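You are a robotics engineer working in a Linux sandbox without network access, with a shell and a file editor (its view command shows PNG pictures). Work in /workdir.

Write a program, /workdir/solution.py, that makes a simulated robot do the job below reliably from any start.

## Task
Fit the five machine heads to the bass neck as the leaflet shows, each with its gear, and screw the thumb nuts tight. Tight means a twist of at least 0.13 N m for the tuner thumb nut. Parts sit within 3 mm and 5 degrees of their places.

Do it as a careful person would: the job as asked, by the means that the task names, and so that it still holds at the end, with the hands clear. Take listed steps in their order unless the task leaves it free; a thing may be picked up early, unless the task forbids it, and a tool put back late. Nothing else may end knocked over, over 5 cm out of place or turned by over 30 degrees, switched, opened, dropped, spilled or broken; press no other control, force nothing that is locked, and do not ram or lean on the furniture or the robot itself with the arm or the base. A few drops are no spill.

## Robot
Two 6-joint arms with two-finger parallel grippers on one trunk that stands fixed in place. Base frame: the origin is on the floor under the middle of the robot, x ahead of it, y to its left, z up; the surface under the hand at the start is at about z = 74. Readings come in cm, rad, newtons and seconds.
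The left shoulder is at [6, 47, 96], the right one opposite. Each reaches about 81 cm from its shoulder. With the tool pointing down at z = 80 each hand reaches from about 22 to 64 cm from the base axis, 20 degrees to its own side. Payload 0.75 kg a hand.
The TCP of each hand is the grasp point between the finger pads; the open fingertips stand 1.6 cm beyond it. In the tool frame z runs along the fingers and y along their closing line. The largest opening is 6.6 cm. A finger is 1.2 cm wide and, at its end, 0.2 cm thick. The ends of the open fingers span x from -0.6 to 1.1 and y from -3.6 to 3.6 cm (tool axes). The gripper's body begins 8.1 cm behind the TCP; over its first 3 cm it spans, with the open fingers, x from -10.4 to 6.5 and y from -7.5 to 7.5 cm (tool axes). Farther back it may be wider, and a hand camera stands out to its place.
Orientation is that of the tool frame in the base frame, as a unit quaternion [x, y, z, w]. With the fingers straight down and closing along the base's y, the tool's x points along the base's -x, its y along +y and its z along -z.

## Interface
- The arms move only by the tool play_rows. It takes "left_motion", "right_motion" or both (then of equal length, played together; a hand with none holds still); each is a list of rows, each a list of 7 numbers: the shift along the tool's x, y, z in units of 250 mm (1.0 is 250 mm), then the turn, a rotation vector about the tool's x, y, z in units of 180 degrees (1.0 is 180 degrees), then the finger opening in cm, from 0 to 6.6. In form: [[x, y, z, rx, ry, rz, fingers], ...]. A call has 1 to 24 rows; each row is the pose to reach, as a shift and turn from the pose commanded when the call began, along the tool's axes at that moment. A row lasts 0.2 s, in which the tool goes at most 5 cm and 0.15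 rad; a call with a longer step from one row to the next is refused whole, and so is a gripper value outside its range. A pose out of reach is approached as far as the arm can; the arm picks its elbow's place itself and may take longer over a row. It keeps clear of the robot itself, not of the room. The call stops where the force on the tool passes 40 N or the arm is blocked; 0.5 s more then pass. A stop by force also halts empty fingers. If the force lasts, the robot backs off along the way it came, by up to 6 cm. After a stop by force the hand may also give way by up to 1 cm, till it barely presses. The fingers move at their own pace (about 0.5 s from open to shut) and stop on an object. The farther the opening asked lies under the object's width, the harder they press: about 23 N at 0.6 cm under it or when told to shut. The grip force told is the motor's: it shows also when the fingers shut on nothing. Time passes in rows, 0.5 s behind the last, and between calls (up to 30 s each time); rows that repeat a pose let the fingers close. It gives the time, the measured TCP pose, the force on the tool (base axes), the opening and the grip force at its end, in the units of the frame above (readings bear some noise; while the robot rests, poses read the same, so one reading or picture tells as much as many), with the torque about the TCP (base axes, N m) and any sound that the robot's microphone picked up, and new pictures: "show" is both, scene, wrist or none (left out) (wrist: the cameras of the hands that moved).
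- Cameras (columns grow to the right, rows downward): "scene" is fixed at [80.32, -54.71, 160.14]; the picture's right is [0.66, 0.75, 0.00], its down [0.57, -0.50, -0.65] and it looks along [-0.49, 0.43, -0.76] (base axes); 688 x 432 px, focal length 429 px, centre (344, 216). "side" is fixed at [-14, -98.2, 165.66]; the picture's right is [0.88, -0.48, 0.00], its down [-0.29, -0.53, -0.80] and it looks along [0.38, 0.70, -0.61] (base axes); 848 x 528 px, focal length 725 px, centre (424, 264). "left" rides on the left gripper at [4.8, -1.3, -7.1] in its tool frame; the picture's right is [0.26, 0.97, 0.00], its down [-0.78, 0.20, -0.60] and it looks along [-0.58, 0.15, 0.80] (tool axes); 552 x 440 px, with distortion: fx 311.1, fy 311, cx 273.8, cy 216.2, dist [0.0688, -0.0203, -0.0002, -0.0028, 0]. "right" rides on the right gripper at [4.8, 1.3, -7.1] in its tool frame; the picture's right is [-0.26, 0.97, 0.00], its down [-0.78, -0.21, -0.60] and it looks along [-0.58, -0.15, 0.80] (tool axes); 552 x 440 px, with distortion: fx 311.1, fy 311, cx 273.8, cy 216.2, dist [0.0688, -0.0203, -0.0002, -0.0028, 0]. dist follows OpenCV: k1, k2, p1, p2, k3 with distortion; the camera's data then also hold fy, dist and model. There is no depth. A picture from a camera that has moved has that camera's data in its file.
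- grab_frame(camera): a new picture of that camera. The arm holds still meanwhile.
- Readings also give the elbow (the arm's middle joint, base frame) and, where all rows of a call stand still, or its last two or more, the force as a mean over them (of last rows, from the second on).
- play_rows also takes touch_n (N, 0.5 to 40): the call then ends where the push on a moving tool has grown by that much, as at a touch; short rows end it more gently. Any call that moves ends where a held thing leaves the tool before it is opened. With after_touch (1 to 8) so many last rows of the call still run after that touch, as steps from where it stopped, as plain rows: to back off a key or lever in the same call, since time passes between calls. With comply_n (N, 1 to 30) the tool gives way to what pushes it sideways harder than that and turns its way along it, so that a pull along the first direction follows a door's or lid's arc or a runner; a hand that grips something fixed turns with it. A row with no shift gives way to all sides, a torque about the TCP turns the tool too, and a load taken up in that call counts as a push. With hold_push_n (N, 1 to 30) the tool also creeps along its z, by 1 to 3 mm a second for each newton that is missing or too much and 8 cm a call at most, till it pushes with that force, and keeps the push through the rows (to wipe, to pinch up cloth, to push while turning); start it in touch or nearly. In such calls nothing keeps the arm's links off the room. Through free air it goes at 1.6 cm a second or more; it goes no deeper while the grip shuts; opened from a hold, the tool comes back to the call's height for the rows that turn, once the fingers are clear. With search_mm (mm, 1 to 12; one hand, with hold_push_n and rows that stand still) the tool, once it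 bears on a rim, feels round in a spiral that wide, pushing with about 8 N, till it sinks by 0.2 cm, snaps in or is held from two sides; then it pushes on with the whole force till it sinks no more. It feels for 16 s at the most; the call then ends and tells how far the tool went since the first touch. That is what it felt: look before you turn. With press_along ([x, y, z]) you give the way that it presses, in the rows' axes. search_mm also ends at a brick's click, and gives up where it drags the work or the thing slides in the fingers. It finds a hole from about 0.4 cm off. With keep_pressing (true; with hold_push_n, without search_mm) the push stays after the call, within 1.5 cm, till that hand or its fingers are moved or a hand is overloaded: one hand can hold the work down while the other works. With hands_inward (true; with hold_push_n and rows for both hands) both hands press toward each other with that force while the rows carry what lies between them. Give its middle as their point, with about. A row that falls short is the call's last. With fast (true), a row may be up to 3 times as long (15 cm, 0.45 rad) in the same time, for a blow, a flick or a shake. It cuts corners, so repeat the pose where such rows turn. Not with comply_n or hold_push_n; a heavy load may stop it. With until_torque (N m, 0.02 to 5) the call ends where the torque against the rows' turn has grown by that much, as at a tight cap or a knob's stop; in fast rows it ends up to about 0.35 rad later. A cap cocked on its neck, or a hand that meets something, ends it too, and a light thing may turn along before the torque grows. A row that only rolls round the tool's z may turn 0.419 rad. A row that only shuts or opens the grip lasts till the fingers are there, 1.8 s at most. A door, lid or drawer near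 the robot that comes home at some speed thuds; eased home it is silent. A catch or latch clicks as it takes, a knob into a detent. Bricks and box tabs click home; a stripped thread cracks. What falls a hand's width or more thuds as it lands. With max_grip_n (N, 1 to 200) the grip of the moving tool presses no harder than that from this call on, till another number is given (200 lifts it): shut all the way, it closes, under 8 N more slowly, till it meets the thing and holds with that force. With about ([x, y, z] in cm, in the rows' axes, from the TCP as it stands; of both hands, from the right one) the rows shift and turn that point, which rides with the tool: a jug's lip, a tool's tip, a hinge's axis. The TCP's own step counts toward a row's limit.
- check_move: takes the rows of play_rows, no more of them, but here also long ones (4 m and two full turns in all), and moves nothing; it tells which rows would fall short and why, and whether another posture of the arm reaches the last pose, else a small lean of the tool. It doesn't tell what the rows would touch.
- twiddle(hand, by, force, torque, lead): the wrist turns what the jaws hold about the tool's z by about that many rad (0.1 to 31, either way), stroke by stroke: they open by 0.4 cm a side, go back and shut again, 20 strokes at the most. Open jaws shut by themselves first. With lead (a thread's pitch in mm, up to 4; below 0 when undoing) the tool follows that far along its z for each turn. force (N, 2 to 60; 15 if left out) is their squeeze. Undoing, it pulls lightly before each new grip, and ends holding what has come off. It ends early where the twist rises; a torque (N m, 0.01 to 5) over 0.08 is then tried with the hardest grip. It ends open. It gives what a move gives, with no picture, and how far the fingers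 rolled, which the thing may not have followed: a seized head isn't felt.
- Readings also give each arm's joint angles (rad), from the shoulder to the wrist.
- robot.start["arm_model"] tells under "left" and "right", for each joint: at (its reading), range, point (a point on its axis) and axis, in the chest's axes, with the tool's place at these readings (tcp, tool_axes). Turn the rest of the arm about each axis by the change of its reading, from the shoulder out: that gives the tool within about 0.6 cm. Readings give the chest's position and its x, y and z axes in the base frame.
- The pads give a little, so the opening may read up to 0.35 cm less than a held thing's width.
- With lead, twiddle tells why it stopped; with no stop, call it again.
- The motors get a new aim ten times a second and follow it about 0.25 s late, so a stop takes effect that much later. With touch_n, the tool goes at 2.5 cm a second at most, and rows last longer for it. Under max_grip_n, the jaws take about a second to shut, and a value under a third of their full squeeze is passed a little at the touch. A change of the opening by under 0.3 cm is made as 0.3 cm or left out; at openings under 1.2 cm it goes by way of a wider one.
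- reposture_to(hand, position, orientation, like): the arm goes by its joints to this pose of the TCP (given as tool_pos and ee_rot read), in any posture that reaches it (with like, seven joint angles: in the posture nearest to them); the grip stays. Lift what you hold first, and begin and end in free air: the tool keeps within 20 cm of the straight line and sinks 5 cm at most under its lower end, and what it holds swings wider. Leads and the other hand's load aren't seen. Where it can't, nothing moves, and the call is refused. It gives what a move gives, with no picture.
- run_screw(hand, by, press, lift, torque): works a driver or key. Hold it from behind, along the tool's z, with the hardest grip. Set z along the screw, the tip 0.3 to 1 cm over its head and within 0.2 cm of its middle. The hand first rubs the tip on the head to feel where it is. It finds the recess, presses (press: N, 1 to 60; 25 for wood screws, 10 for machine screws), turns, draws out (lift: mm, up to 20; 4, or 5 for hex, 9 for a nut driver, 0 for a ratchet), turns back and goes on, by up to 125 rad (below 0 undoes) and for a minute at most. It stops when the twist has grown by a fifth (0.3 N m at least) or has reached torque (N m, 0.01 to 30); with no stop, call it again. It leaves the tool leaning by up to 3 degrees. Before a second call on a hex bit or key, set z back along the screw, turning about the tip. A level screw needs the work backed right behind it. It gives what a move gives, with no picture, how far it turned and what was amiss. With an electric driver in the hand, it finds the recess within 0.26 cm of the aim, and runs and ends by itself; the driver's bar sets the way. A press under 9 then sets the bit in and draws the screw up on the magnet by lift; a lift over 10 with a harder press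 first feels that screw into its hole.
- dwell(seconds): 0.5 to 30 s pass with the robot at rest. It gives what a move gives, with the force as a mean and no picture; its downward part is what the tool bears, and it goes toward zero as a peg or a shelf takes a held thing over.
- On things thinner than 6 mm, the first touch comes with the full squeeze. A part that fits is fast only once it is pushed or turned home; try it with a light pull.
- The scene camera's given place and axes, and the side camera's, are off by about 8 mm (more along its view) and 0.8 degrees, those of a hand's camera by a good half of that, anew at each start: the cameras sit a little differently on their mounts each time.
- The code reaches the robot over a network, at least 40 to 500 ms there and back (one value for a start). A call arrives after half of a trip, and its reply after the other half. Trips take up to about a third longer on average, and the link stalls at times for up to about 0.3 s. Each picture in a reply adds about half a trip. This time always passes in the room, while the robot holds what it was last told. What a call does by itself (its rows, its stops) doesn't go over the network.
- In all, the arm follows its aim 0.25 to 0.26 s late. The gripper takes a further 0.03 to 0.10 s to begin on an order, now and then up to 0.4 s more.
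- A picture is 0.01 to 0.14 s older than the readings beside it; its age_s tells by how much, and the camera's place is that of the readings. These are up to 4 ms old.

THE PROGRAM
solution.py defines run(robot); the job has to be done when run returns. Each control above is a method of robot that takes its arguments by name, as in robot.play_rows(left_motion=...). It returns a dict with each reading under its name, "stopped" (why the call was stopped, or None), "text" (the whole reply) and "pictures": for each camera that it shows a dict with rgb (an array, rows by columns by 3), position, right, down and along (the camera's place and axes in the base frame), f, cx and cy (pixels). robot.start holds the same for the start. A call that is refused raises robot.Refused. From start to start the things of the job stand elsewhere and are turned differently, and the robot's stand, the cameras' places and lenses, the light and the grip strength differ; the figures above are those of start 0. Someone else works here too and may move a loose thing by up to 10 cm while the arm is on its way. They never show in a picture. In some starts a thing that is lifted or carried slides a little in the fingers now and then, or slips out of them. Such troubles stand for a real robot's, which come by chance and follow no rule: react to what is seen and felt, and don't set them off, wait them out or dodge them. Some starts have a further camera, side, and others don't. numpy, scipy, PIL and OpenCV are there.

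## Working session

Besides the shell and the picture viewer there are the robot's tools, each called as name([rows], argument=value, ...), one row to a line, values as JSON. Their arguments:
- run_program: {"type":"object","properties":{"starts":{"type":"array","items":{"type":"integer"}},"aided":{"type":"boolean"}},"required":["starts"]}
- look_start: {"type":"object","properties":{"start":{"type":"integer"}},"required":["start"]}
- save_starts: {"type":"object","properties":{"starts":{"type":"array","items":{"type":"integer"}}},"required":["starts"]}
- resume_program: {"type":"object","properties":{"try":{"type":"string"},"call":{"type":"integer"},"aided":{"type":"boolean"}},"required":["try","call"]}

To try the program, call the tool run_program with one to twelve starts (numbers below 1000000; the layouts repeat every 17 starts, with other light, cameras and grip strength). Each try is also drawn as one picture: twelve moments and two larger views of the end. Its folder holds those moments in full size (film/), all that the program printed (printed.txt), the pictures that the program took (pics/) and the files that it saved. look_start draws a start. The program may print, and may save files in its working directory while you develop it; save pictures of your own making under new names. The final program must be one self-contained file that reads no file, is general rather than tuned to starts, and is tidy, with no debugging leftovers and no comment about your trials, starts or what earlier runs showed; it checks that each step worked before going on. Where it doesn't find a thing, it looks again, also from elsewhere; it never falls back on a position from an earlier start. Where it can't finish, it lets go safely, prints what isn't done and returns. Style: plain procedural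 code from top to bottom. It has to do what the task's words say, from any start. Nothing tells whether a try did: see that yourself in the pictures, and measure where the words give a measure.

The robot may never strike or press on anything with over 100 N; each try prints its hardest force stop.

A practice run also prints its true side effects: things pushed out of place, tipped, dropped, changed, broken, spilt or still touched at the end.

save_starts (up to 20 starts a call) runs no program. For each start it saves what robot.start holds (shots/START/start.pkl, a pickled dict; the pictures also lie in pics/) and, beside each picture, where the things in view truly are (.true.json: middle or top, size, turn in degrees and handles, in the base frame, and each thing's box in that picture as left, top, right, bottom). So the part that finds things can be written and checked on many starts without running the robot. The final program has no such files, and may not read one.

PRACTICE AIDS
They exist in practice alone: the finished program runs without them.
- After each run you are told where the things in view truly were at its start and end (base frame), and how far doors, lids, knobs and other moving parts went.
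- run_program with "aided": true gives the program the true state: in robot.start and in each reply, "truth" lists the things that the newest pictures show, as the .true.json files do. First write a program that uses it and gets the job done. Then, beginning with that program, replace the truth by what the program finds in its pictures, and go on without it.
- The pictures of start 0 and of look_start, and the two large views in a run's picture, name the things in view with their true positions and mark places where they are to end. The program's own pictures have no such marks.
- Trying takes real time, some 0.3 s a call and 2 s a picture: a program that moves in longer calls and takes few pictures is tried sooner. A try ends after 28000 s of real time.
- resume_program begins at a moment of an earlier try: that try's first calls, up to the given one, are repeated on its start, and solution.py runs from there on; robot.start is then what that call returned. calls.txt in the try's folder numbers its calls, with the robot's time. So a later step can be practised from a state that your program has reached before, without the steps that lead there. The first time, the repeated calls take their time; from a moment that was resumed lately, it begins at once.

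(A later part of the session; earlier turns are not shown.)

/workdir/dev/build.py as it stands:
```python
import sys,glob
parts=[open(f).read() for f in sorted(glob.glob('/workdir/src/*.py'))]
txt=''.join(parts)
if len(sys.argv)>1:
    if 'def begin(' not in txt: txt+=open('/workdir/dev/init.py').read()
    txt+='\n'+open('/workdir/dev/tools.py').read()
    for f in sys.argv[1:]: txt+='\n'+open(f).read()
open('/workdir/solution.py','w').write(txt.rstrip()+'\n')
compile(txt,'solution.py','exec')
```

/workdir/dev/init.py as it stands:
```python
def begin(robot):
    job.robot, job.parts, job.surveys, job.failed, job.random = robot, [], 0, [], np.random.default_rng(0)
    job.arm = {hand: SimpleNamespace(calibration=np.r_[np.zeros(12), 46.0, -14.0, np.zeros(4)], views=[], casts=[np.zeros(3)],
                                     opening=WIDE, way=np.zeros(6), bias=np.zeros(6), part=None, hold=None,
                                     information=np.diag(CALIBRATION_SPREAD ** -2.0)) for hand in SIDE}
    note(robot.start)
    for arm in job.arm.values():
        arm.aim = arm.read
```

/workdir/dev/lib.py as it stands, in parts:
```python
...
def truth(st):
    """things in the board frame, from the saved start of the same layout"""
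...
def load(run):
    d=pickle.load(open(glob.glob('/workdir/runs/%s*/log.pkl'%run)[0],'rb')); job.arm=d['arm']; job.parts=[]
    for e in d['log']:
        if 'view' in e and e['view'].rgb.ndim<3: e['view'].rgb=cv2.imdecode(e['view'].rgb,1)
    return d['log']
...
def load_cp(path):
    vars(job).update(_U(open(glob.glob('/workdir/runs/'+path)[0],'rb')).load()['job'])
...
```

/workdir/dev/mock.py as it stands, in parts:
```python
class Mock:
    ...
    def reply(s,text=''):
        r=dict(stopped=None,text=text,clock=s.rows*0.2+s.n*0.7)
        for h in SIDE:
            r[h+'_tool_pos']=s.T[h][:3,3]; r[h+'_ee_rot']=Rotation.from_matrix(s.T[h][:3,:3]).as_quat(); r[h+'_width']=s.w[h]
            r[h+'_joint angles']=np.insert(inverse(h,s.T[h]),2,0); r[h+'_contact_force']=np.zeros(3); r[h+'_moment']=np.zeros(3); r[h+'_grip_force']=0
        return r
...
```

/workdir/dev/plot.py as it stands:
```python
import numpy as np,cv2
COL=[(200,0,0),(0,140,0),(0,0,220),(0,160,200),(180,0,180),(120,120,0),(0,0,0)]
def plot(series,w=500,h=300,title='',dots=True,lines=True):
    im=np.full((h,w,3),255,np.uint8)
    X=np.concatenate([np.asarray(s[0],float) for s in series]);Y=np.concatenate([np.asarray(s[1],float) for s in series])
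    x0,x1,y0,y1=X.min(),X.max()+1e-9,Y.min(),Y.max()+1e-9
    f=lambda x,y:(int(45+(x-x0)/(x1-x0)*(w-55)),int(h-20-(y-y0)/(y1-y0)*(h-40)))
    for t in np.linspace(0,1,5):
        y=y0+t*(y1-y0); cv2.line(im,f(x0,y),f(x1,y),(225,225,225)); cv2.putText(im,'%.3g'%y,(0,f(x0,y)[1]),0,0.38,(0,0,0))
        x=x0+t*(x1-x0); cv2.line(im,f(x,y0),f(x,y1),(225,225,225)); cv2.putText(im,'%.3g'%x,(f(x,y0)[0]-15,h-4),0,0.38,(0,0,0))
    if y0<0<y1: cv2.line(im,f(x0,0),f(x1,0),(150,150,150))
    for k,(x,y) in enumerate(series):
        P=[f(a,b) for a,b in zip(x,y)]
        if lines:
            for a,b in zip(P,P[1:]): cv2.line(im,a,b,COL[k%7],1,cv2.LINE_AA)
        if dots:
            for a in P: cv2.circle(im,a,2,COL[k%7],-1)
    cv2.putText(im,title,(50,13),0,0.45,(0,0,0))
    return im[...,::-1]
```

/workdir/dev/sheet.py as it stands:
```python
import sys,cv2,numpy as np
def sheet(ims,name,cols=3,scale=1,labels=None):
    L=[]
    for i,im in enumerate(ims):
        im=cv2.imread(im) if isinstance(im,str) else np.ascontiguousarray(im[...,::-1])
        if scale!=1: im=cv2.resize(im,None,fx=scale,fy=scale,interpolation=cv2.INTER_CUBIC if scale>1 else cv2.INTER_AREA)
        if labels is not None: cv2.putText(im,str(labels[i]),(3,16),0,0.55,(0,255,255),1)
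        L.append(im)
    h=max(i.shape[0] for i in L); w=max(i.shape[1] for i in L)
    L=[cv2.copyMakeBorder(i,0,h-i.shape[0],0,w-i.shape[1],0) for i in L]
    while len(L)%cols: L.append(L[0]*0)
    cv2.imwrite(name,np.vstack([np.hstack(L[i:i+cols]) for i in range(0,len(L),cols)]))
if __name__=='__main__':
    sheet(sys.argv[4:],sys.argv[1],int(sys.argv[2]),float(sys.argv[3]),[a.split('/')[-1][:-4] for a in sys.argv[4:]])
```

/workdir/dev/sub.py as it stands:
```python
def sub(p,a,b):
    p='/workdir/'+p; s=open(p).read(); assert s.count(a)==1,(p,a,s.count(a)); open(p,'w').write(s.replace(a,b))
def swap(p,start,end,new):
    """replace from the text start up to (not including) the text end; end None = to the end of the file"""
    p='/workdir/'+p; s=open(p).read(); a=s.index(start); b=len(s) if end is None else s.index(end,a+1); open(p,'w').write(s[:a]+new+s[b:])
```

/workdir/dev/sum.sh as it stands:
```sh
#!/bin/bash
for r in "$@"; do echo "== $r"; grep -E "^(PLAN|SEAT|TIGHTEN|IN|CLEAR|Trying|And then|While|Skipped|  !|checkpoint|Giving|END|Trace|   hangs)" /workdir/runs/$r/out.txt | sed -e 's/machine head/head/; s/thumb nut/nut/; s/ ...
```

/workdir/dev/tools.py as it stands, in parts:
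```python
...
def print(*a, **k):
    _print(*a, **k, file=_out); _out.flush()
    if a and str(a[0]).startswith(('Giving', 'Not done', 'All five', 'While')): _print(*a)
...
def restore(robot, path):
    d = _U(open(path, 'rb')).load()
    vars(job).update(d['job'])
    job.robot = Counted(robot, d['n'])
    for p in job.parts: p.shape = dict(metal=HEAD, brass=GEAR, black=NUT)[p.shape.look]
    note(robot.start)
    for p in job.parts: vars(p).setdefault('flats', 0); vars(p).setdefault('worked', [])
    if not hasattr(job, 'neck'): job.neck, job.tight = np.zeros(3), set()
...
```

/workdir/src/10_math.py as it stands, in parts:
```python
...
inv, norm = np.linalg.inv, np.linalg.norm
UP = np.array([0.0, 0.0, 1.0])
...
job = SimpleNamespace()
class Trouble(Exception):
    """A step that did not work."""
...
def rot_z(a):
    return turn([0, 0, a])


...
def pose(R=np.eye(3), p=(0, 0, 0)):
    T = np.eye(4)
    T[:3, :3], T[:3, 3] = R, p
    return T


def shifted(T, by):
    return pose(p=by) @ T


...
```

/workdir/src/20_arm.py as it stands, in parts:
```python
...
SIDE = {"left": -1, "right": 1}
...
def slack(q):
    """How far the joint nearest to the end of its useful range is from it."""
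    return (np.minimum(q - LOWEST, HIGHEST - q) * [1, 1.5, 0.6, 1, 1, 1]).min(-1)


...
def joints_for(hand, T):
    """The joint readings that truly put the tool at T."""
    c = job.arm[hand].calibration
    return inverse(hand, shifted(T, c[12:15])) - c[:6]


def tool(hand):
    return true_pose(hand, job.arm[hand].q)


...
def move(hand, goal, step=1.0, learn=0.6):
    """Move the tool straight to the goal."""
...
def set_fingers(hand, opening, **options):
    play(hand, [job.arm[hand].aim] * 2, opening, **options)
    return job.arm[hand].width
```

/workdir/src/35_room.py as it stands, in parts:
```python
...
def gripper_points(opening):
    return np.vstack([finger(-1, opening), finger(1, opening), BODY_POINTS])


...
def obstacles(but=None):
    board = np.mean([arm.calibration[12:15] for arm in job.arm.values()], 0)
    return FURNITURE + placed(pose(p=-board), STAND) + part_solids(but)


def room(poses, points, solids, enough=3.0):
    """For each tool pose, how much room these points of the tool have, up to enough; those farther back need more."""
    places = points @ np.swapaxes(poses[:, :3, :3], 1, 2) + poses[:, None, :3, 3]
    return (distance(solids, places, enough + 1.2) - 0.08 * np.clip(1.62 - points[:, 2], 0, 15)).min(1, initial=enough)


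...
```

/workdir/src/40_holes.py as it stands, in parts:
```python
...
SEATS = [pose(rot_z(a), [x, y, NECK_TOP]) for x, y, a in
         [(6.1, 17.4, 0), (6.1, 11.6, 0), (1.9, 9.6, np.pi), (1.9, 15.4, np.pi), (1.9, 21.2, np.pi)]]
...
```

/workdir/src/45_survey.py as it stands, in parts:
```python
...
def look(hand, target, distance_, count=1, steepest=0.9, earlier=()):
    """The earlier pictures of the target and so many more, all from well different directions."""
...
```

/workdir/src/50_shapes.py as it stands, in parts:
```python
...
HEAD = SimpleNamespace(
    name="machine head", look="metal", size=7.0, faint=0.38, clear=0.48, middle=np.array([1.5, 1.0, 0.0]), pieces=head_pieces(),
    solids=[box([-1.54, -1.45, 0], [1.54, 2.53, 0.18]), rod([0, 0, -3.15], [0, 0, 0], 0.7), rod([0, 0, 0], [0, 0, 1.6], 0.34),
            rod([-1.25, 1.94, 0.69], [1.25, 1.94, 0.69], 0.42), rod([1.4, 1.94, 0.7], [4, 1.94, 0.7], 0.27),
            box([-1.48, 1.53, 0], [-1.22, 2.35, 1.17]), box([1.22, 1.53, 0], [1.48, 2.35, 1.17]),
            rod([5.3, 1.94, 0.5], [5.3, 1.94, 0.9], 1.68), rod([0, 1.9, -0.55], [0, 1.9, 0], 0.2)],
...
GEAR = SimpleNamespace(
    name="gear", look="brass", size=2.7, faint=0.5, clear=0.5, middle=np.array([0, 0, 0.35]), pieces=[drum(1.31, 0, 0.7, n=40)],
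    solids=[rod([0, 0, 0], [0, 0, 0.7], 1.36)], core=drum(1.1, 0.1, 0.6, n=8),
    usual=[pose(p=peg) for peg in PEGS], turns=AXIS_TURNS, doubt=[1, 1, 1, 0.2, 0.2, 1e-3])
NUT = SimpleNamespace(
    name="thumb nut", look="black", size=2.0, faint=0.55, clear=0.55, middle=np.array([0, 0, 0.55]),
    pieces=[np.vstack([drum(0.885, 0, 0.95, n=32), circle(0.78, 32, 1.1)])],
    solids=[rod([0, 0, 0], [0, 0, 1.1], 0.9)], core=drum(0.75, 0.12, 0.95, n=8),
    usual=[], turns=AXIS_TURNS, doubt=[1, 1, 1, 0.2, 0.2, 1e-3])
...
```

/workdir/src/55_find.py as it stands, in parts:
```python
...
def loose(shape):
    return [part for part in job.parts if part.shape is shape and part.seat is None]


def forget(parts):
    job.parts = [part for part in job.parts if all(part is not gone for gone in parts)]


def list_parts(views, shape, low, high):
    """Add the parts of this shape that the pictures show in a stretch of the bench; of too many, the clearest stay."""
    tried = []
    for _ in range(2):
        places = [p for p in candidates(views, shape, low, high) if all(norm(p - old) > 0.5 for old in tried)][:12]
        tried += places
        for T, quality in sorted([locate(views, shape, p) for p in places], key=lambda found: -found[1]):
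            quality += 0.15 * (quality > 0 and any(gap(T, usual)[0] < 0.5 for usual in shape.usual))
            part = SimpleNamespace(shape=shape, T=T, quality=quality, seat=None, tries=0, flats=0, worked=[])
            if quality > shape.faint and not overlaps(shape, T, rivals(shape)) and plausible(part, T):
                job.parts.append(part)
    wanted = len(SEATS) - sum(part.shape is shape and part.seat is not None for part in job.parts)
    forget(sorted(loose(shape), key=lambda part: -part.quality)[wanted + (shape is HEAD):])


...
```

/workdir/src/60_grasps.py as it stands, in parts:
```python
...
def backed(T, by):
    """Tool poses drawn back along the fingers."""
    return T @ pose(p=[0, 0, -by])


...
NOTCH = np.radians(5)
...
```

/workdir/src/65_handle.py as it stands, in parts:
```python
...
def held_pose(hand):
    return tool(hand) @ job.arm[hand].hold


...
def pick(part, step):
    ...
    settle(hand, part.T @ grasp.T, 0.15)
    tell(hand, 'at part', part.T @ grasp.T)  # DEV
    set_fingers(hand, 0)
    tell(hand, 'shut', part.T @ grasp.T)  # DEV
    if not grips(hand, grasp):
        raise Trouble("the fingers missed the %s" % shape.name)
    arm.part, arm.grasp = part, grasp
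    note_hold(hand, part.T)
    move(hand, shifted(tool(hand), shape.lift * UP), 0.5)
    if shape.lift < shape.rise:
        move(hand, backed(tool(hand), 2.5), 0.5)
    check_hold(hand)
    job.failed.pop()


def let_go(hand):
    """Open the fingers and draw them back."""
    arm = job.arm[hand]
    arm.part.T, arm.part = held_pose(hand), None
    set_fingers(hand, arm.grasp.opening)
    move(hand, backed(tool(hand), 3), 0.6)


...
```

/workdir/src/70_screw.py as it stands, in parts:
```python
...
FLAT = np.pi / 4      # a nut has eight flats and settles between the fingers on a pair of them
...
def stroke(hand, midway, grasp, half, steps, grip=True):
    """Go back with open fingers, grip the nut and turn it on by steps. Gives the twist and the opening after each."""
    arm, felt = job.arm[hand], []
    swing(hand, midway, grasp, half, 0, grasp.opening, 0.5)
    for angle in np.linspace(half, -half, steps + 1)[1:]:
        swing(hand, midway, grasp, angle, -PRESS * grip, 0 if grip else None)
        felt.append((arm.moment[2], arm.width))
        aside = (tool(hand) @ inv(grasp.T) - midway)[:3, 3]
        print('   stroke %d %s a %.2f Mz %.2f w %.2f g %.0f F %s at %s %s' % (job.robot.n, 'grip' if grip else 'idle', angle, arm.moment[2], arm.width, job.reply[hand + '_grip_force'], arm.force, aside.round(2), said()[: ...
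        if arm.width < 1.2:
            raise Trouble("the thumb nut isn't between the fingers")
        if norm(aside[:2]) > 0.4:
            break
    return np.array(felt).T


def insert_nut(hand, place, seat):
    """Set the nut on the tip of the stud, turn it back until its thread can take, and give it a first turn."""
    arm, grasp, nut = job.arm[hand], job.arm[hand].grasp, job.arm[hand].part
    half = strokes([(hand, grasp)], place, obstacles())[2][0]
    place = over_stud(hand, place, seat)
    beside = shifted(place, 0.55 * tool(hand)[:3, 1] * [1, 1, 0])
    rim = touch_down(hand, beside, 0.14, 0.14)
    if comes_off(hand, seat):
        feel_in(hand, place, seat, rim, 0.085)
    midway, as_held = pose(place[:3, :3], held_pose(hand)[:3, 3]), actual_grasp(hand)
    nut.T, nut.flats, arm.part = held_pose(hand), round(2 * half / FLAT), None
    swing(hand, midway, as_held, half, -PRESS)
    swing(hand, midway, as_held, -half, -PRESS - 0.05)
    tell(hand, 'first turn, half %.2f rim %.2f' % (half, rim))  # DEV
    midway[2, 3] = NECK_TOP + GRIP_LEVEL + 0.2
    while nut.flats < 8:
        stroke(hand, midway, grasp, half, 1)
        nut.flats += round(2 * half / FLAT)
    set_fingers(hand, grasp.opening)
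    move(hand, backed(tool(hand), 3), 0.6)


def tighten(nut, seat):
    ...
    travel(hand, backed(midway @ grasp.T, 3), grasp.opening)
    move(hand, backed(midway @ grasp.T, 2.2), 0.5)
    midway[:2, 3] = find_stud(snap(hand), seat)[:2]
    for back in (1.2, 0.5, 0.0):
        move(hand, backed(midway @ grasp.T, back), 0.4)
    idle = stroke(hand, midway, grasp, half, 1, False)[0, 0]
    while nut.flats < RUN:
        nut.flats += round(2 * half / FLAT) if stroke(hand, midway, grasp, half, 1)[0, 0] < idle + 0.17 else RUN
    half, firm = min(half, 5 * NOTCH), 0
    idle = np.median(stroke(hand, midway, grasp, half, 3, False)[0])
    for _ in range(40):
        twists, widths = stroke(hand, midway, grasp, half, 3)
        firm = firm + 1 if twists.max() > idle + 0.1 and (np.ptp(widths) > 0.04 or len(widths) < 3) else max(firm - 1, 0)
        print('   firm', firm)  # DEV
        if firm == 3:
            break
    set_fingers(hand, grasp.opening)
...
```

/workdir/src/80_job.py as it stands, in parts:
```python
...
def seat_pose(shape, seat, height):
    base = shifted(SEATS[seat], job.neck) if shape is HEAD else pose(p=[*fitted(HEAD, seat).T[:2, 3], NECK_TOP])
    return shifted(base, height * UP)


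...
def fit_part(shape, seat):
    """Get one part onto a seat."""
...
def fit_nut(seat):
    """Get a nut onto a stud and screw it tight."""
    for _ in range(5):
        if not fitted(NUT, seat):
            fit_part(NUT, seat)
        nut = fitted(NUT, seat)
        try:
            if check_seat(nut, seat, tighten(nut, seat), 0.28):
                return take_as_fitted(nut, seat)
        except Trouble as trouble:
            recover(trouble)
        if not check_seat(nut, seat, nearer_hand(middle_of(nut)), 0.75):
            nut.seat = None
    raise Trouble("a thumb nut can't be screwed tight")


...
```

```bash
cd /workdir; python3 - <<'EOF'
import sys; sys.path.insert(0,'dev')
from sub import sub, swap
S='src/70_screw.py'
sub(S,"        if norm(aside[:2]) > 0.4:\n","        if norm(aside[:2]) > 0.4 or aside[2] > 0.16:\n")
swap(S,"    half, firm = min(half, 5 * NOTCH), 0",None,'''    half = min(half, 5 * NOTCH)
    idle = np.median(stroke(hand, midway, grasp, half, 3, False)[0])
    for _ in range(40):
        twists, widths = stroke(hand, midway, grasp, half, 3)
        slipped = twists.max() > idle + 0.1 and (np.ptp(widths) > 0.04 or len(widths) < 3)
        nut.firm = nut.firm + 1 if slipped else max(nut.firm - 1, 0)
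        print('   firm', nut.firm)  # DEV
        if nut.firm >= 3:
            break
    set_fingers(hand, grasp.opening)
    move(hand, backed(tool(hand), 3), 0.6)
    if nut.firm < 3:
        raise Trouble("the thumb nut doesn't get tight")
    return hand
''')
sub(S,"    nut.T, nut.flats, arm.part = held_pose(hand), round(2 * half / FLAT), None","    nut.T, nut.flats, nut.firm, arm.part = held_pose(hand), round(2 * half / FLAT), 0, None")
sub('src/55_find.py',"tries=0, flats=0, worked=[]","tries=0, flats=0, firm=0, worked=[]")
sub('src/80_job.py','''    """Get a nut onto a stud and screw it tight."""
    for _ in range(5):''','''    """Get a nut onto a stud and screw it tight."""
    for _ in range(8):''')
sub('src/65_handle.py','''    move(hand, shifted(tool(hand), shape.lift * UP), 0.5)
    if shape.lift''','''    try:
        move(hand, shifted(tool(hand), shape.lift * UP), 0.5)
    except Trouble:
        let_go(hand)
        raise
    if shape.lift''')
sub('dev/tools.py',"vars(p).setdefault('flats', 0);","vars(p).setdefault('flats', 0); vars(p).setdefault('firm', 0);")
EOF
cat src/70_screw.py | tail -22; grep -n "stroke.*idle" runs/045_start*/out.txt | awk '{print $NF, $(NF-1)}' | tr -d '[]' | awk '{v=$1+0; if (v>0.16) n++; t++} END {print n, t}'; dev/sum.sh 045_start2 | sed -n 14,40p
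```

```text
    travel(hand, backed(midway @ grasp.T, 3), grasp.opening)
    move(hand, backed(midway @ grasp.T, 2.2), 0.5)
    midway[:2, 3] = find_stud(snap(hand), seat)[:2]
    for back in (1.2, 0.5, 0.0):
        move(hand, backed(midway @ grasp.T, back), 0.4)
    idle = stroke(hand, midway, grasp, half, 1, False)[0, 0]
    while nut.flats < RUN:
        nut.flats += round(2 * half / FLAT) if stroke(hand, midway, grasp, half, 1)[0, 0] < idle + 0.17 else RUN
    half = min(half, 5 * NOTCH)
    idle = np.median(stroke(hand, midway, grasp, half, 3, False)[0])
    for _ in range(40):
        twists, widths = stroke(hand, midway, grasp, half, 3)
        slipped = twists.max() > idle + 0.1 and (np.ptp(widths) > 0.04 or len(widths) < 3)
        nut.firm = nut.firm + 1 if slipped else max(nut.firm - 1, 0)
        print('   firm', nut.firm)  # DEV
        if nut.firm >= 3:
            break
    set_fingers(hand, grasp.opening)
    move(hand, backed(tool(hand), 3), 0.6)
    if nut.firm < 3:
        raise Trouble("the thumb nut doesn't get tight")
    return hand
51 248
SEAT head 1 [ 0.02 -0.06 -0.03] [ 0.4 -0.5 0.6] q 0.88
PLAN 197 t438 head 2 left plate 50 [ 6.2 37.3 77.6] tilt 57 [-7.7 27. 77.5] 2.14 q 0.77
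PLAN 222 t498 head 2 right plate 0 [-7.5 26.6 77.7] tilt 57 [ 1.9 9.6 79.6] 0.83 q 0.82
IN head after 0 [-0.08 -0.05 2.46]
SEAT head 2 [-0.08 -0. 0.02] [-0.1 -0.4 -0.1] q 0.91
PLAN 261 t589 head 3 left plate 46 [-13.2 54.5 76.7] tilt 78 [ 1.9 15.5 79.6] 1.41 q 0.81
 ! 271 play_rows left joints allow a turn about the tool's z of: [0.524, -5.411] | stopped in row 9 (left hand): the held thing left the too
Trying again: the left hand was stopped: stopped in row 9 (left hand): the held thing left the tool; the commanded pose is now the measured 
PLAN 285 t648 head 3 left plate 46 [-13.3 54.5 76.7] tilt 79 [ 1.9 15.5 79.6] 2.09 q 0.82
IN head after 7 [-0.05 0.11 2.59]
SEAT head 3 [-0.11 0.04 0.11] [ 0.2 -0.5 -0.6] q 0.90
PLAN 366 t776 head 4 left plate 20 [ 4. 59.4 76.3] tilt 57 [ 1.9 21.2 79.6] 0.4 q 0.84
 ! 377 play_rows left joints allow a turn about the tool's z of: [1.745, -4.363] | stopped in row 6 (left hand): the held thing left the too
Trying again: the left hand was stopped: stopped in row 6 (left hand): the held thing left the tool; the commanded pose is now the measured 
Trying again: no hand can get hold of the head
Trying again: no hand can get hold of the head
Trying again: no hand can get hold of the head
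Skipped a view: the right hand's camera can't get a view
Skipped a view: the left hand's camera can't get a view
Trying again: no hand can get hold of the head
Trying again: no hand can get hold of the head
Trying again: no hand can get hold of the head
Skipped a view: the left hand's camera can't get a view
Trying again: no hand can get hold of the head
Trying again: no hand can get hold of the head
Trying again: no hand can get hold of the head
Skipped a view: the left hand's camera can't get a view
```

```bash
cd /workdir; cat > /tmp/z.py <<'EOF'
import re,glob,numpy as np
Z=[];pre=[]
for f in glob.glob('/workdir/runs/04[45]_*/out.txt'):
    L=open(f).read().split('\n')
    for i,l in enumerate(L):
        m=re.match(r'   stroke \d+ grip a (\S+) Mz (\S+) w (\S+).* at \[(.*)\]',l)
        if m:
            z=float(m.group(4).split()[2]); 
            if 'left the tool' in L[i+1]: pre.append((z,m.group(2),m.group(3)))
            else: Z.append((z,float(m.group(2)),float(m.group(3))))
Z=np.array(Z); print(len(Z),np.percentile(Z[:,0],[1,50,90,95,99,100])); print(pre); print(Z[Z[:,0]>0.16])
EOF
python3 /tmp/z.py
```

```text
3579 [-0.16  0.01  0.08  0.1   0.18  0.35]
[(0.22, '0.18', '1.57'), (0.4, '0.11', '1.50'), (0.24, '0.15', '1.56'), (0.3, '0.20', '1.48'), (0.41, '0.12', '1.40'), (0.25, '0.11', '1.55'), (0.04, '0.20', '1.62'), (0.43, '0.02', '1.50')]
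[[0.24 0.1  1.68]
 [0.24 0.09 1.68]
 [0.26 0.11 1.67]
 [0.19 0.32 1.54]
 [0.32 0.13 1.46]
 [0.27 0.12 1.46]
 [0.2  0.12 1.57]
 [0.17 0.09 1.68]
 [0.18 0.15 1.68]
 [0.17 0.16 1.68]
 [0.18 0.17 1.68]
 [0.31 0.17 1.58]
 [0.19 0.13 1.58]
 [0.22 0.13 1.67]
 [0.24 0.11 1.65]
 [0.17 0.13 1.67]
 [0.26 0.14 1.58]
 [0.17 0.14 1.57]
 [0.18 0.07 1.6 ]
 [0.21 0.09 1.58]
 [0.18 0.26 1.62]
 [0.19 0.19 1.55]
 [0.18 0.09 1.68]
 [0.21 0.14 1.57]
 [0.3  0.15 1.68]
 [0.17 0.12 1.6 ]
 [0.17 0.18 1.66]
 [0.26 0.1  1.59]
 [0.2  0.14 1.67]
 [0.21 0.07 1.61]
 [0.24 0.31 1.61]
 [0.17 0.13 1.58]
 [0.18 0.08 1.69]
 [0.19 0.16 1.58]
 [0.27 0.33 1.51]
 [0.28 0.09 1.58]
 [0.32 0.3  1.48]
 [0.27 0.11 1.4 ]
 [0.24 0.22 1.56]
 [0.22 0.16 1.6 ]
 [0.35 0.14 1.58]
 [0.19 0.09 1.58]
 [0.24 0.12 1.59]
 [0.23 0.13 1.5 ]
 [0.23 0.11 1.59]
 [0.19 0.09 1.59]
 [0.22 0.13 1.59]
 [0.17 0.   1.66]
 [0.18 0.24 1.59]
 [0.17 0.27 1.62]
 [0.19 0.05 1.59]
 [0.18 0.34 1.61]]
```

```bash
cd /workdir; python3 - <<'EOF'
import sys; sys.path.insert(0,'dev')
from sub import sub, swap
sub('src/70_screw.py',"or aside[2] > 0.16:","or grip and aside[2] > 0.2:")
EOF
sed -n 376,392p runs/045_start2/calls.txt | cut -c1-150; ls runs/045_start2; dev/sum.sh 045_start15 | tail -32
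```

```text
376 794.9 s play_rows
377 797.3 s play_rows
378 798.4 s play_rows
379 800.1 s play_rows
380 801.2 s play_rows
381 806.8 s play_rows
382 807.7 s play_rows
383 808.5 s play_rows
384 812.4 s play_rows
385 813.2 s play_rows
386 821.8 s play_rows
387 822.7 s play_rows
388 826.5 s play_rows
389 827.4 s play_rows
390 831.2 s play_rows
391 832.1 s play_rows
392 835.0 s play_rows
calls.txt
cp_over.pkl
film
film.png
log.pkl
out.txt
pics
printed.txt
solution.py
checkpoint nut2 call 942 clock 2048.4
Trying again: no hand can get hold of the nut
PLAN 954 t2075 nut 3 right rim -20 [ -0.5 -31. 75.4] tilt 0 [ 1.8 15.4 80.6] 1 q 0.83
 hangs? down 0.74 up 0.67 by 0.76
IN nut after 0 [ 0.04 0.04 -0.09]
SEAT nut 3 [0.27 0.08 0.45] [ 1.1 1.7 -0.4] q 0.82
TIGHTEN 996 t2155 3 right lean -28 half 0.79 cost 0.12
SEAT nut 3 [0.28 0.1 0.02] [0.6 0.9 0.2] q 0.81
checkpoint nut3 call 1085 clock 2393.2
Trying again: no hand can get hold of the nut
Trying again: no hand can get hold of the nut
Skipped a view: the right hand's camera can't get a view
Skipped a view: the left hand's camera can't get a view
Trying again: no hand can get hold of the nut
Trying again: no hand can get hold of the nut
Trying again: no hand can get hold of the nut
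Skipped a view: the right hand's camera can't get a view
Skipped a view: the left hand's camera can't get a view
Trying again: no hand can get hold of the nut
Trying again: no hand can get hold of the nut
Trying again: no hand can get hold of the nut
Skipped a view: the right hand's camera can't get a view
Trying again: no nut lies where one was seen
Skipped a view: the left hand's camera can't get a view
Trying again: no hand can get hold of the nut
Trying again: no hand can get hold of the nut
Trying again: no hand can get hold of the nut
Skipped a view: the right hand's camera can't get a view
Trying again: no hand can get hold of the nut
Trying again: no hand can get hold of the nut
Giving up: a nut can't be fitted
END 1296 2916.4 cpu 244.553395329
```

```bash
cd /workdir; cat > exp/e23.py <<'EOF'
@guarded
def run(robot):
    restore(robot,'/workdir/runs/045_start2/cp_over.pkl'); job.robot.n=391
    for a in job.arm.values(): a.aim=a.read; a.opening=a.width; a.bias=np.zeros(6)
    forget(loose(HEAD))
    for k in range(4): job.parts.append(SimpleNamespace(shape=HEAD,T=SEATS[k],quality=1,seat=k,tries=0,flats=0,firm=0,worked=[]))
    c=np.array([-0.5,58.8,76.])
    list_parts(look('left',c,25,3),HEAD,c[:2]-10,c[:2]+10)
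    fit_part(HEAD,4)
    print('END', job.robot.n, job.reply['clock'])
EOF
python3 dev/build.py exp/e23.py
```

```text
(no output)
```

resume_program(try="045_start2", call=391)

```text
start 2: the program ran to its end; ended at 1143 s after 141 calls; force stops 0; side effects: none; picture: runs/046_start2/film.png
truly, at the start (base frame, cm): machine head middle [54.8, 42.5, 75.2], turned 97.0 degrees; tuner gear middle [41.9, -21.0, 76.4], turned -90.0 degrees; machine head middle [38.0, 14.0, 76.5], turned -95.0 degrees; tuner gear middle [41.9, -26.6, 76.4], turned -90.0 degrees; machine head middle [54.2, 17.0, 76.5], turned -10.0 degrees; tuner gear middle [41.9, -32.2, 76.4], turned -90.0 degrees; machine head middle [37.7, 37.5, 75.8], turned 79.0 degrees; tuner gear middle [41.9, -37.8, 76.4], turned -90.0 degrees; machine head middle [35.8, 6.5, 76.5], turned 160.0 degrees; tuner gear middle [41.9, -43.4, 76.4], turned -90.0 degrees; tuner thumb nut middle [47.5, -17.1, 75.8], turned -91.0 degrees; tuner thumb nut middle [29.7, -26.8, 74.5], turned 162.0 degrees; tuner thumb nut middle [60.1, -23.3, 75.8], turned 166.0 degrees; tuner thumb nut middle [42.5, -13.6, 75.8], turned -162.0 degrees; tuner thumb nut middle [47.7, -46.8, 75.8], turned 28.0 degrees; neck work board middle [48.1, -17.5, 76.3], turned -90.0 degrees
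truly, at the end (base frame, cm): machine head middle [47.3, 2.6, 78.4], turned -90.0 degrees; tuner gear middle [41.9, -21.0, 76.4], turned -90.0 degrees; machine head middle [56.8, -4.9, 78.4], turned 90.0 degrees; tuner gear middle [41.9, -26.6, 76.4], turned -90.0 degrees; machine head middle [47.3, -9.0, 78.4], turned -90.0 degrees; tuner gear middle [41.9, -32.2, 76.4], turned -90.0 degrees; machine head middle [47.3, -3.1, 78.4], turned -91.0 degrees; tuner gear middle [41.9, -37.8, 76.4], turned -90.0 degrees; machine head middle [56.9, 1.0, 78.4], turned 90.0 degrees; tuner gear middle [41.9, -43.4, 76.4], turned -90.0 degrees; tuner thumb nut middle [47.5, -17.1, 75.8], turned -91.0 degrees; tuner thumb nut middle [29.7, -26.8, 74.5], turned 162.0 degrees; tuner thumb nut middle [60.1, -23.3, 75.8], turned 166.0 degrees; tuner thumb nut middle [42.5, -13.6, 75.8], turned -162.0 degrees; tuner thumb nut middle [47.7, -46.8, 75.8], turned 28.0 degrees; neck work board middle [48.1, -17.5, 76.3], turned -90.0 degrees
```

```bash
cd /workdir; dev/sum.sh 046_start2; cat > exp/e24.py <<'EOF'
@guarded
def run(robot):
    restore(robot,'/workdir/runs/045_start15/cp_nut3.pkl')
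    fit_nut(4)
    print('END', job.robot.n, job.reply['clock'])
EOF
python3 dev/build.py exp/e24.py
```

```text
== 046_start2
PLAN 403 t865 head 4 left post 0 [-0.5 58.8 75.7] tilt 172 [-8.4 26.4 78. ] 3.17 q 0.79
Trying again: the head has slipped in the fingers
PLAN 431 t938 head 4 right post 0 [-10.5 15.9 77. ] tilt 172 [-13.5 28.8 78. ] 3 q 0.95
PLAN 458 t1008 head 4 left plate 20 [-13.7 28.6 77.7] tilt 58 [ 1.9 21.2 79.6] 0.41 q 0.84
 ! 468 play_rows left joints allow a turn about the tool's z of: [0.873, -5.061] | stopped in row 7 (left hand): the held thing left the too
Trying again: the left hand was stopped: stopped in row 7 (left hand): the held thing left the tool; the commanded pose is now the measured 
PLAN 477 t1054 head 4 left plate 41 [-14.3 28.2 77.8] tilt 57 [ 1.9 21.2 79.6] 0.62 q 0.85
IN head after 4 [-0.1 0.04 2.42]
SEAT head 4 [-0.12 0.01 0.1 ] [ 0.3 -0.7 0.4] q 0.91
END 532 1142.9
```

resume_program(try="045_start15", call=1085)

```text
start 15: the program ran to its end; ended at 2860 s after 190 calls; force stops 0; side effects: none; picture: runs/047_start15/film.png
truly, at the start (base frame, cm): machine head middle [55.8, 39.9, 75.2], turned 127.0 degrees; tuner gear middle [41.9, -21.0, 76.4], turned -90.0 degrees; machine head middle [50.3, 25.5, 76.5], turned 13.0 degrees; tuner gear middle [41.9, -26.6, 76.4], turned -90.0 degrees; machine head middle [52.3, 13.0, 76.5], turned -124.0 degrees; tuner gear middle [41.9, -32.2, 76.4], turned -90.0 degrees; machine head middle [44.9, 40.4, 75.2], turned 39.0 degrees; tuner gear middle [41.9, -37.8, 76.4], turned -90.0 degrees; machine head middle [35.5, 14.8, 76.5], turned -112.0 degrees; tuner gear middle [41.9, -43.4, 76.4], turned -90.0 degrees; tuner thumb nut middle [38.1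, -12.7, 75.8], turned -115.0 degrees; tuner thumb nut middle [43.2, -10.9, 75.8], turned -131.0 degrees; tuner thumb nut middle [30.3, -37.0, 74.9], turned -136.0 degrees; tuner thumb nut middle [36.5, -40.0, 75.8], turned 8.0 degrees; tuner thumb nut middle [47.4, -48.5, 75.8], turned -2.0 degrees; neck work board middle [48.1, -17.5, 76.3], turned -90.0 degrees
truly, at the end (base frame, cm): machine head middle [47.5, -2.9, 78.4], turned -93.0 degrees; tuner gear middle [54.4, 0.0, 79.7], turned 133.0 degrees; machine head middle [47.4, -8.6, 78.4], turned -93.0 degrees; tuner gear middle [54.3, -5.8, 79.7], turned 139.0 degrees; machine head middle [57.1, 0.9, 78.4], turned 87.0 degrees; tuner gear middle [50.2, -7.7, 79.7], turned -104.0 degrees; machine head middle [47.5, 2.9, 78.4], turned -94.0 degrees; tuner gear middle [50.2, -1.9, 79.7], turned -130.0 degrees; machine head middle [57.1, -4.9, 78.4], turned 87.0 degrees; tuner gear middle [50.2, 3.8, 79.7], turned -92.0 degrees; tuner thumb nut middle [54.3, -5.8, 80.6], turned 131.0 degrees; tuner thumb nut middle [54.3, 0.0, 80.6], turned -129.0 degrees; tuner thumb nut middle [50.2, 3.8, 80.6], turned -178.0 degrees; tuner thumb nut middle [50.2, -7.8, 80.6], turned 160.0 degrees; tuner thumb nut middle [50.2, -2.0, 80.6], turned 24.0 degrees; neck work board middle [48.2, -17.4, 76.3], turned -90.0 degrees
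```

```bash
cd /workdir; dev/sum.sh 047_start15; python3 dev/feas.py 12 7; python3 - <<'EOF'
exec(open('/workdir/dev/lib.py').read())
t,B=truth(12)
for k in t:
    print(k,[(c.round(1).tolist(),a,b) for c,a,b in t[k]])
EOF
ls shots/12/pics
```

```text
== 047_start15
PLAN 1091 t2408 nut 4 right side -70 [-17.9 -19.8 74.8] tilt 88 [-13.5 15.4 76.2] 4.75 q 0.81
PLAN 1116 t2457 nut 4 right rim 41 [-13.5 16.2 76.1] tilt 90 [-10.5 16. 75.3] 1.52 q 0.86
PLAN 1140 t2501 nut 4 left rim -20 [-10.5 16. 75.3] tilt 0 [ 1.8 21.3 80.6] 0.16 q 0.89
 hangs? down 0.85 up 0.16 by 0.81
IN nut after 0 [ 0.07 -0.13 -0.11]
SEAT nut 4 [0.24 0.06 0.39] [-0.5 -0.7 -0.8] q 0.79
TIGHTEN 1186 t2605 4 left lean -20 half 0.79 cost 0.10
SEAT nut 4 [0.33 0. 0. ] [-0.2 -1.5 0.1] q 0.82
END 1275 2860.0
import 6.698213577270508 701 149
12 (58.1, -17.5)
  N 0 [10.  6.] FAIL || l l-62 half 0.26 cinf
  N 1 [-2. -6.] r rim l-46 c1.4 || r l-46 half 0.44 c1.1
  N 2 [-16. -13.] r rim l-41 c0.6 || r l-41 half 0.79 c0.4
  N 3 [-16. -18.] r rim l-41 c1.2 || r l-41 half 0.44 c0.9
  N 4 [-13. -31.] r rim l0 c1.6 >(-14,10) | l rim l-41 c1.0 || l l-41 half 0.52 c0.8
  3 s
7 (53.1, -12.5)
  early [-1.9  6.7 75.8] 0.060677101664686345 2.1834237727303227 r rim l10 c30.1 >(-14,-8)
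  N 0 [-4.  3.] r rim l0 c1.5 >(-14,4) | l rim l-35 c0.9 || l l-41 half 0.52 c0.7
  N 1 [-1. -7.] r rim l-41 c1.3 || r l-46 half 0.52 c1.0
  N 2 [-14.  -8.] r rim l-35 c0.6 || r l-35 half 0.79 c0.4
  N 3 [  0. -17.] r rim l-46 c1.4 || l l-35 half 0.79 c0.4
  N 4 [ -5. -34.] r rim l0 c0.8 >(-10,10) | l rim l-20 c0.2 || l l-28 half 0.79 c0.1
  4 s
metal [([11.1, 59.8, 75.2], 58, 17.0), ([-9.7, 27.2, 76.5], 58, 156.0), ([-18.4, 32.8, 75.8], 78, 133.0), ([-5.2, 54.9, 75.2], 58, 47.0), ([-14.7, 42.9, 75.7], 35, 58.0)]
brass [([-6.2, -3.5, 76.4], 0, -90.0), ([-6.2, -9.1, 76.4], 0, -90.0), ([-6.2, -14.7, 76.4], 0, -90.0), ([-6.2, -20.3, 76.4], 0, -90.0), ([-6.2, -25.9, 76.4], 0, -90.0)]
black [([-16.3, -13.3, 75.8], 0, -133.0), ([10.2, 5.5, 75.8], 0, 106.0), ([-2.3, -5.8, 75.8], 0, -131.0), ([-15.5, -17.7, 75.8], 0, -13.0), ([-13.4, -31.2, 75.8], 0, -107.0)]
000_left.json
000_left.png
000_left.true.json
000_right.json
000_right.png
000_right.true.json
000_scene.json
000_scene.png
000_scene.true.json
000_side.json
000_side.png
000_side.true.json
```

View /workdir/shots/12/pics/000_scene.png

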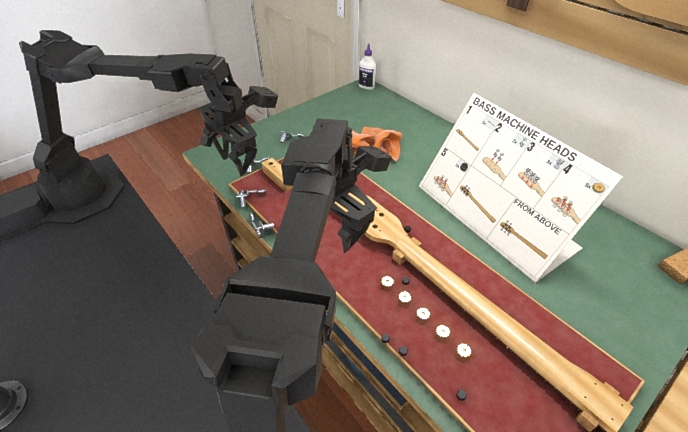

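```bash
cd /workdir; python3 - <<'EOF'
exec(open('/workdir/dev/lib.py').read())
import pickle
s=pickle.load(open('shots/12/start.pkl','rb'))
print({k:v for k,v in s.items() if k not in('pictures','text','arm_model')})
for j in s['arm_model']['right']['joints'] if 'joints' in s['arm_model']['right'] else [s['arm_model']['right']]: print(j)
EOF
```

```text
{'stopped': None, 'clock': 0.0, 'left_tool_pos': [34.03, 9.55, 102.89], 'left_ee_rot': [0.001, 1.0, 0.01, -0.007], 'left_contact_force': [0.6, -1.5, -0.5], 'left_moment': [0.04, 0.01, 0.01], 'left_width': 6.61, 'left_grip_force': 0.0, 'left_joint angles': [0.929, 0.407, 0.0, 1.108, 0.0, 1.651, 0.925], 'left_elbow': [16.39, 33.09, 121.2], 'right_tool_pos': [36.76, -19.83, 103.39], 'right_ee_rot': [-0.004, 1.0, -0.006, -0.008], 'right_contact_force': [0.1, 0.2, 0.0], 'right_moment': [-0.03, -0.05, -0.01], 'right_width': 6.61, 'right_grip_force': 0.0, 'right_joint angles': [0.723, 0.187, 0.0, 1.417, 0.002, 1.559, 0.714], 'right_elbow': [14.62, -39.39, 124.39], 'chest position': [-0.01, -0.01, 96.0], 'chest axes': [[1.0, 0.0004, 0.0], [-0.0004, 1.0, 0.0], [0.0, 0.0, 1.0]]}
{'at': [0.72239, 0.18745, 0.0, 1.41633, 0.00192, 1.55823, 0.71471], 'range': [[-3.05433, 3.05433], [-1.81514, 1.22173], [0.0, 0.0], [0.03491, 3.10669], [-3.05433, 3.05433], [-1.8326, 2.19911], [-3.05433, 3.05433]], 'point': [[6.0, -47.0, -4.8], [6.0, -47.0, 0.0], [6.0, -47.0, 0.0], [14.58, -39.44, 28.36], [29.58, -26.22, 27.7], [37.08, -19.61, 27.37], [36.91, -19.74, 16.9]], 'axis': [[0.0, 0.0, 1.0], [-0.6611, 0.7503, 0.0], [0.0, 0.0, 0.0], [-0.6611, 0.7503, 0.0], [0.7499, 0.6608, -0.033], [-0.6611, 0.7503, 0.0018], [-0.0167, -0.0122, -0.9998]], 'slides': [False, False, False, False, False, False, False], 'tcp': [36.76, -19.86, 7.4], 'tool_axes': [[-0.9999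, -0.0067, 0.0159], [-0.0069, 0.9999, -0.0121], [-0.0159, -0.0122, -0.9998]]}
```

```bash
cd /workdir; cat > dev/t_12.py <<'EOF'
exec(open('/workdir/dev/lib.py').read())
load_cp('030_start0/cp_over.pkl'); job.parts=[]; job.failed=[]; job.random=np.random.default_rng(0); job.neck=np.zeros(3)
for a in job.arm.values(): a.calibration=np.r_[np.zeros(12),58.1,-17.5,np.zeros(4)]
P=lambda shape,T,seat=None: SimpleNamespace(shape=shape,T=T,seat=seat)
for k in range(5): job.parts+=[P(HEAD,SEATS[k],k),P(GEAR,pose(p=SEATS[k][:3,3]+0.17*UP),k)]
seat=int(sys.argv[1])
place=seat_pose(NUT,seat,1.25); sol=obstacles()
for hand in SIDE:
    for g in NUT.grasps:
        if g.name!='rim': continue
        lean=np.degrees(np.arcsin(g.T[2,0]))
        if abs(lean)<40: continue
        A=np.arange(72)*NOTCH
        T=np.array([place@pose(rot_z(a)) for a in A])@g.T
        sl=np.min([slack(joints_for(hand,X)) for X in (T,backed(T,3),shifted(T,1.6*UP))],0)
        pts=gripper_points(g.opening)
        r=room(T,pts,sol,1.0); r2=room(shifted(T,0.4*UP),pts,sol,1.0); r3=room(backed(T,3),pts,sol,1.0)
        ok=np.flatnonzero(sl>-0.03)
        print(hand[0],'%3.0f'%lean,' '.join('%d:%.2f/%.2f/%.2f'%(np.degrees(A[k]),sl[k],r[k],min(r2[k],r3[k])) for k in ok[::2]))
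EOF
python3 dev/t_12.py 0
```

```text
l -62 300:0.04/-0.47/-0.07 310:0.07/-0.36/-0.02 330:0.03/-0.71/-0.75 339:0.06/-0.90/-0.75
l -58 300:0.02/0.24/0.64 310:0.09/0.29/0.67 330:0.05/-0.67/-0.27 339:0.04/-0.67/-0.27
l -54 305:0.04/0.48/0.86 315:0.09/0.47/0.84 325:0.07/0.04/0.44 335:0.06/0.03/0.43
l -50 310:0.02/0.48/0.87 320:0.06/0.46/0.77 330:0.03/0.47/0.78
l -46 
l -41 
l  41 
l  46 130:-0.03/0.48/0.85 145:-0.01/0.45/0.76
l  50 124:0.01/0.43/0.82 135:0.08/0.48/0.81 150:0.07/0.47/0.78
l  54 119:-0.00/0.47/0.82 130:0.10/0.39/0.78 145:0.04/0.44/0.76 155:0.08/0.44/0.80
l  58 119:0.03/0.39/0.79 130:0.08/0.36/0.74 150:0.04/0.42/0.75 160:0.06/0.30/0.69
l  62 119:0.04/-0.00/0.40 130:0.07/-0.00/0.40 155:0.11/-0.00/0.40 165:0.00/-0.00/0.40
r -62 14:0.01/-0.90/-0.75 25:0.12/-0.90/-0.75 45:-0.02/-0.68/-0.81 55:0.10/-0.71/-0.94
r -58 14:-0.02/-0.67/-0.27 25:0.10/-0.67/-0.27 45:-0.01/-0.67/-0.27 55:0.08/-0.75/-0.43
r -54 20:0.02/0.03/0.43 29:0.10/0.03/0.43 40:0.05/0.03/0.43 50:0.09/-0.02/0.33 59:-0.02/-0.24/0.16
r -50 25:0.01/0.46/0.82 35:0.07/0.48/0.79 45:0.06/0.45/0.76 55:-0.02/0.41/0.70
r -46 35:-0.03/0.46/0.77
r -41 
r  41 
r  46 210:0.01/0.08/0.28 225:0.03/-0.49/-0.13
r  50 200:-0.01/0.43/0.80 210:0.08/-0.20/-0.08 225:0.10/-0.49/-0.76 235:0.02/-0.46/-0.69
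r  54 200:0.04/0.42/0.80 210:0.10/-0.96/-0.79 225:0.06/-0.96/-0.79 235:0.07/-0.96/-0.79
r  58 195:0.00/0.16/0.33 205:0.11/-0.18/0.06 225:-0.02/-0.58/-0.37 235:0.10/-0.58/-0.40
r  62 195:0.01/-0.00/0.01 205:0.12/-0.20/-0.24 230:0.07/-0.65/-1.05 239:0.05/-1.10/-1.37
```

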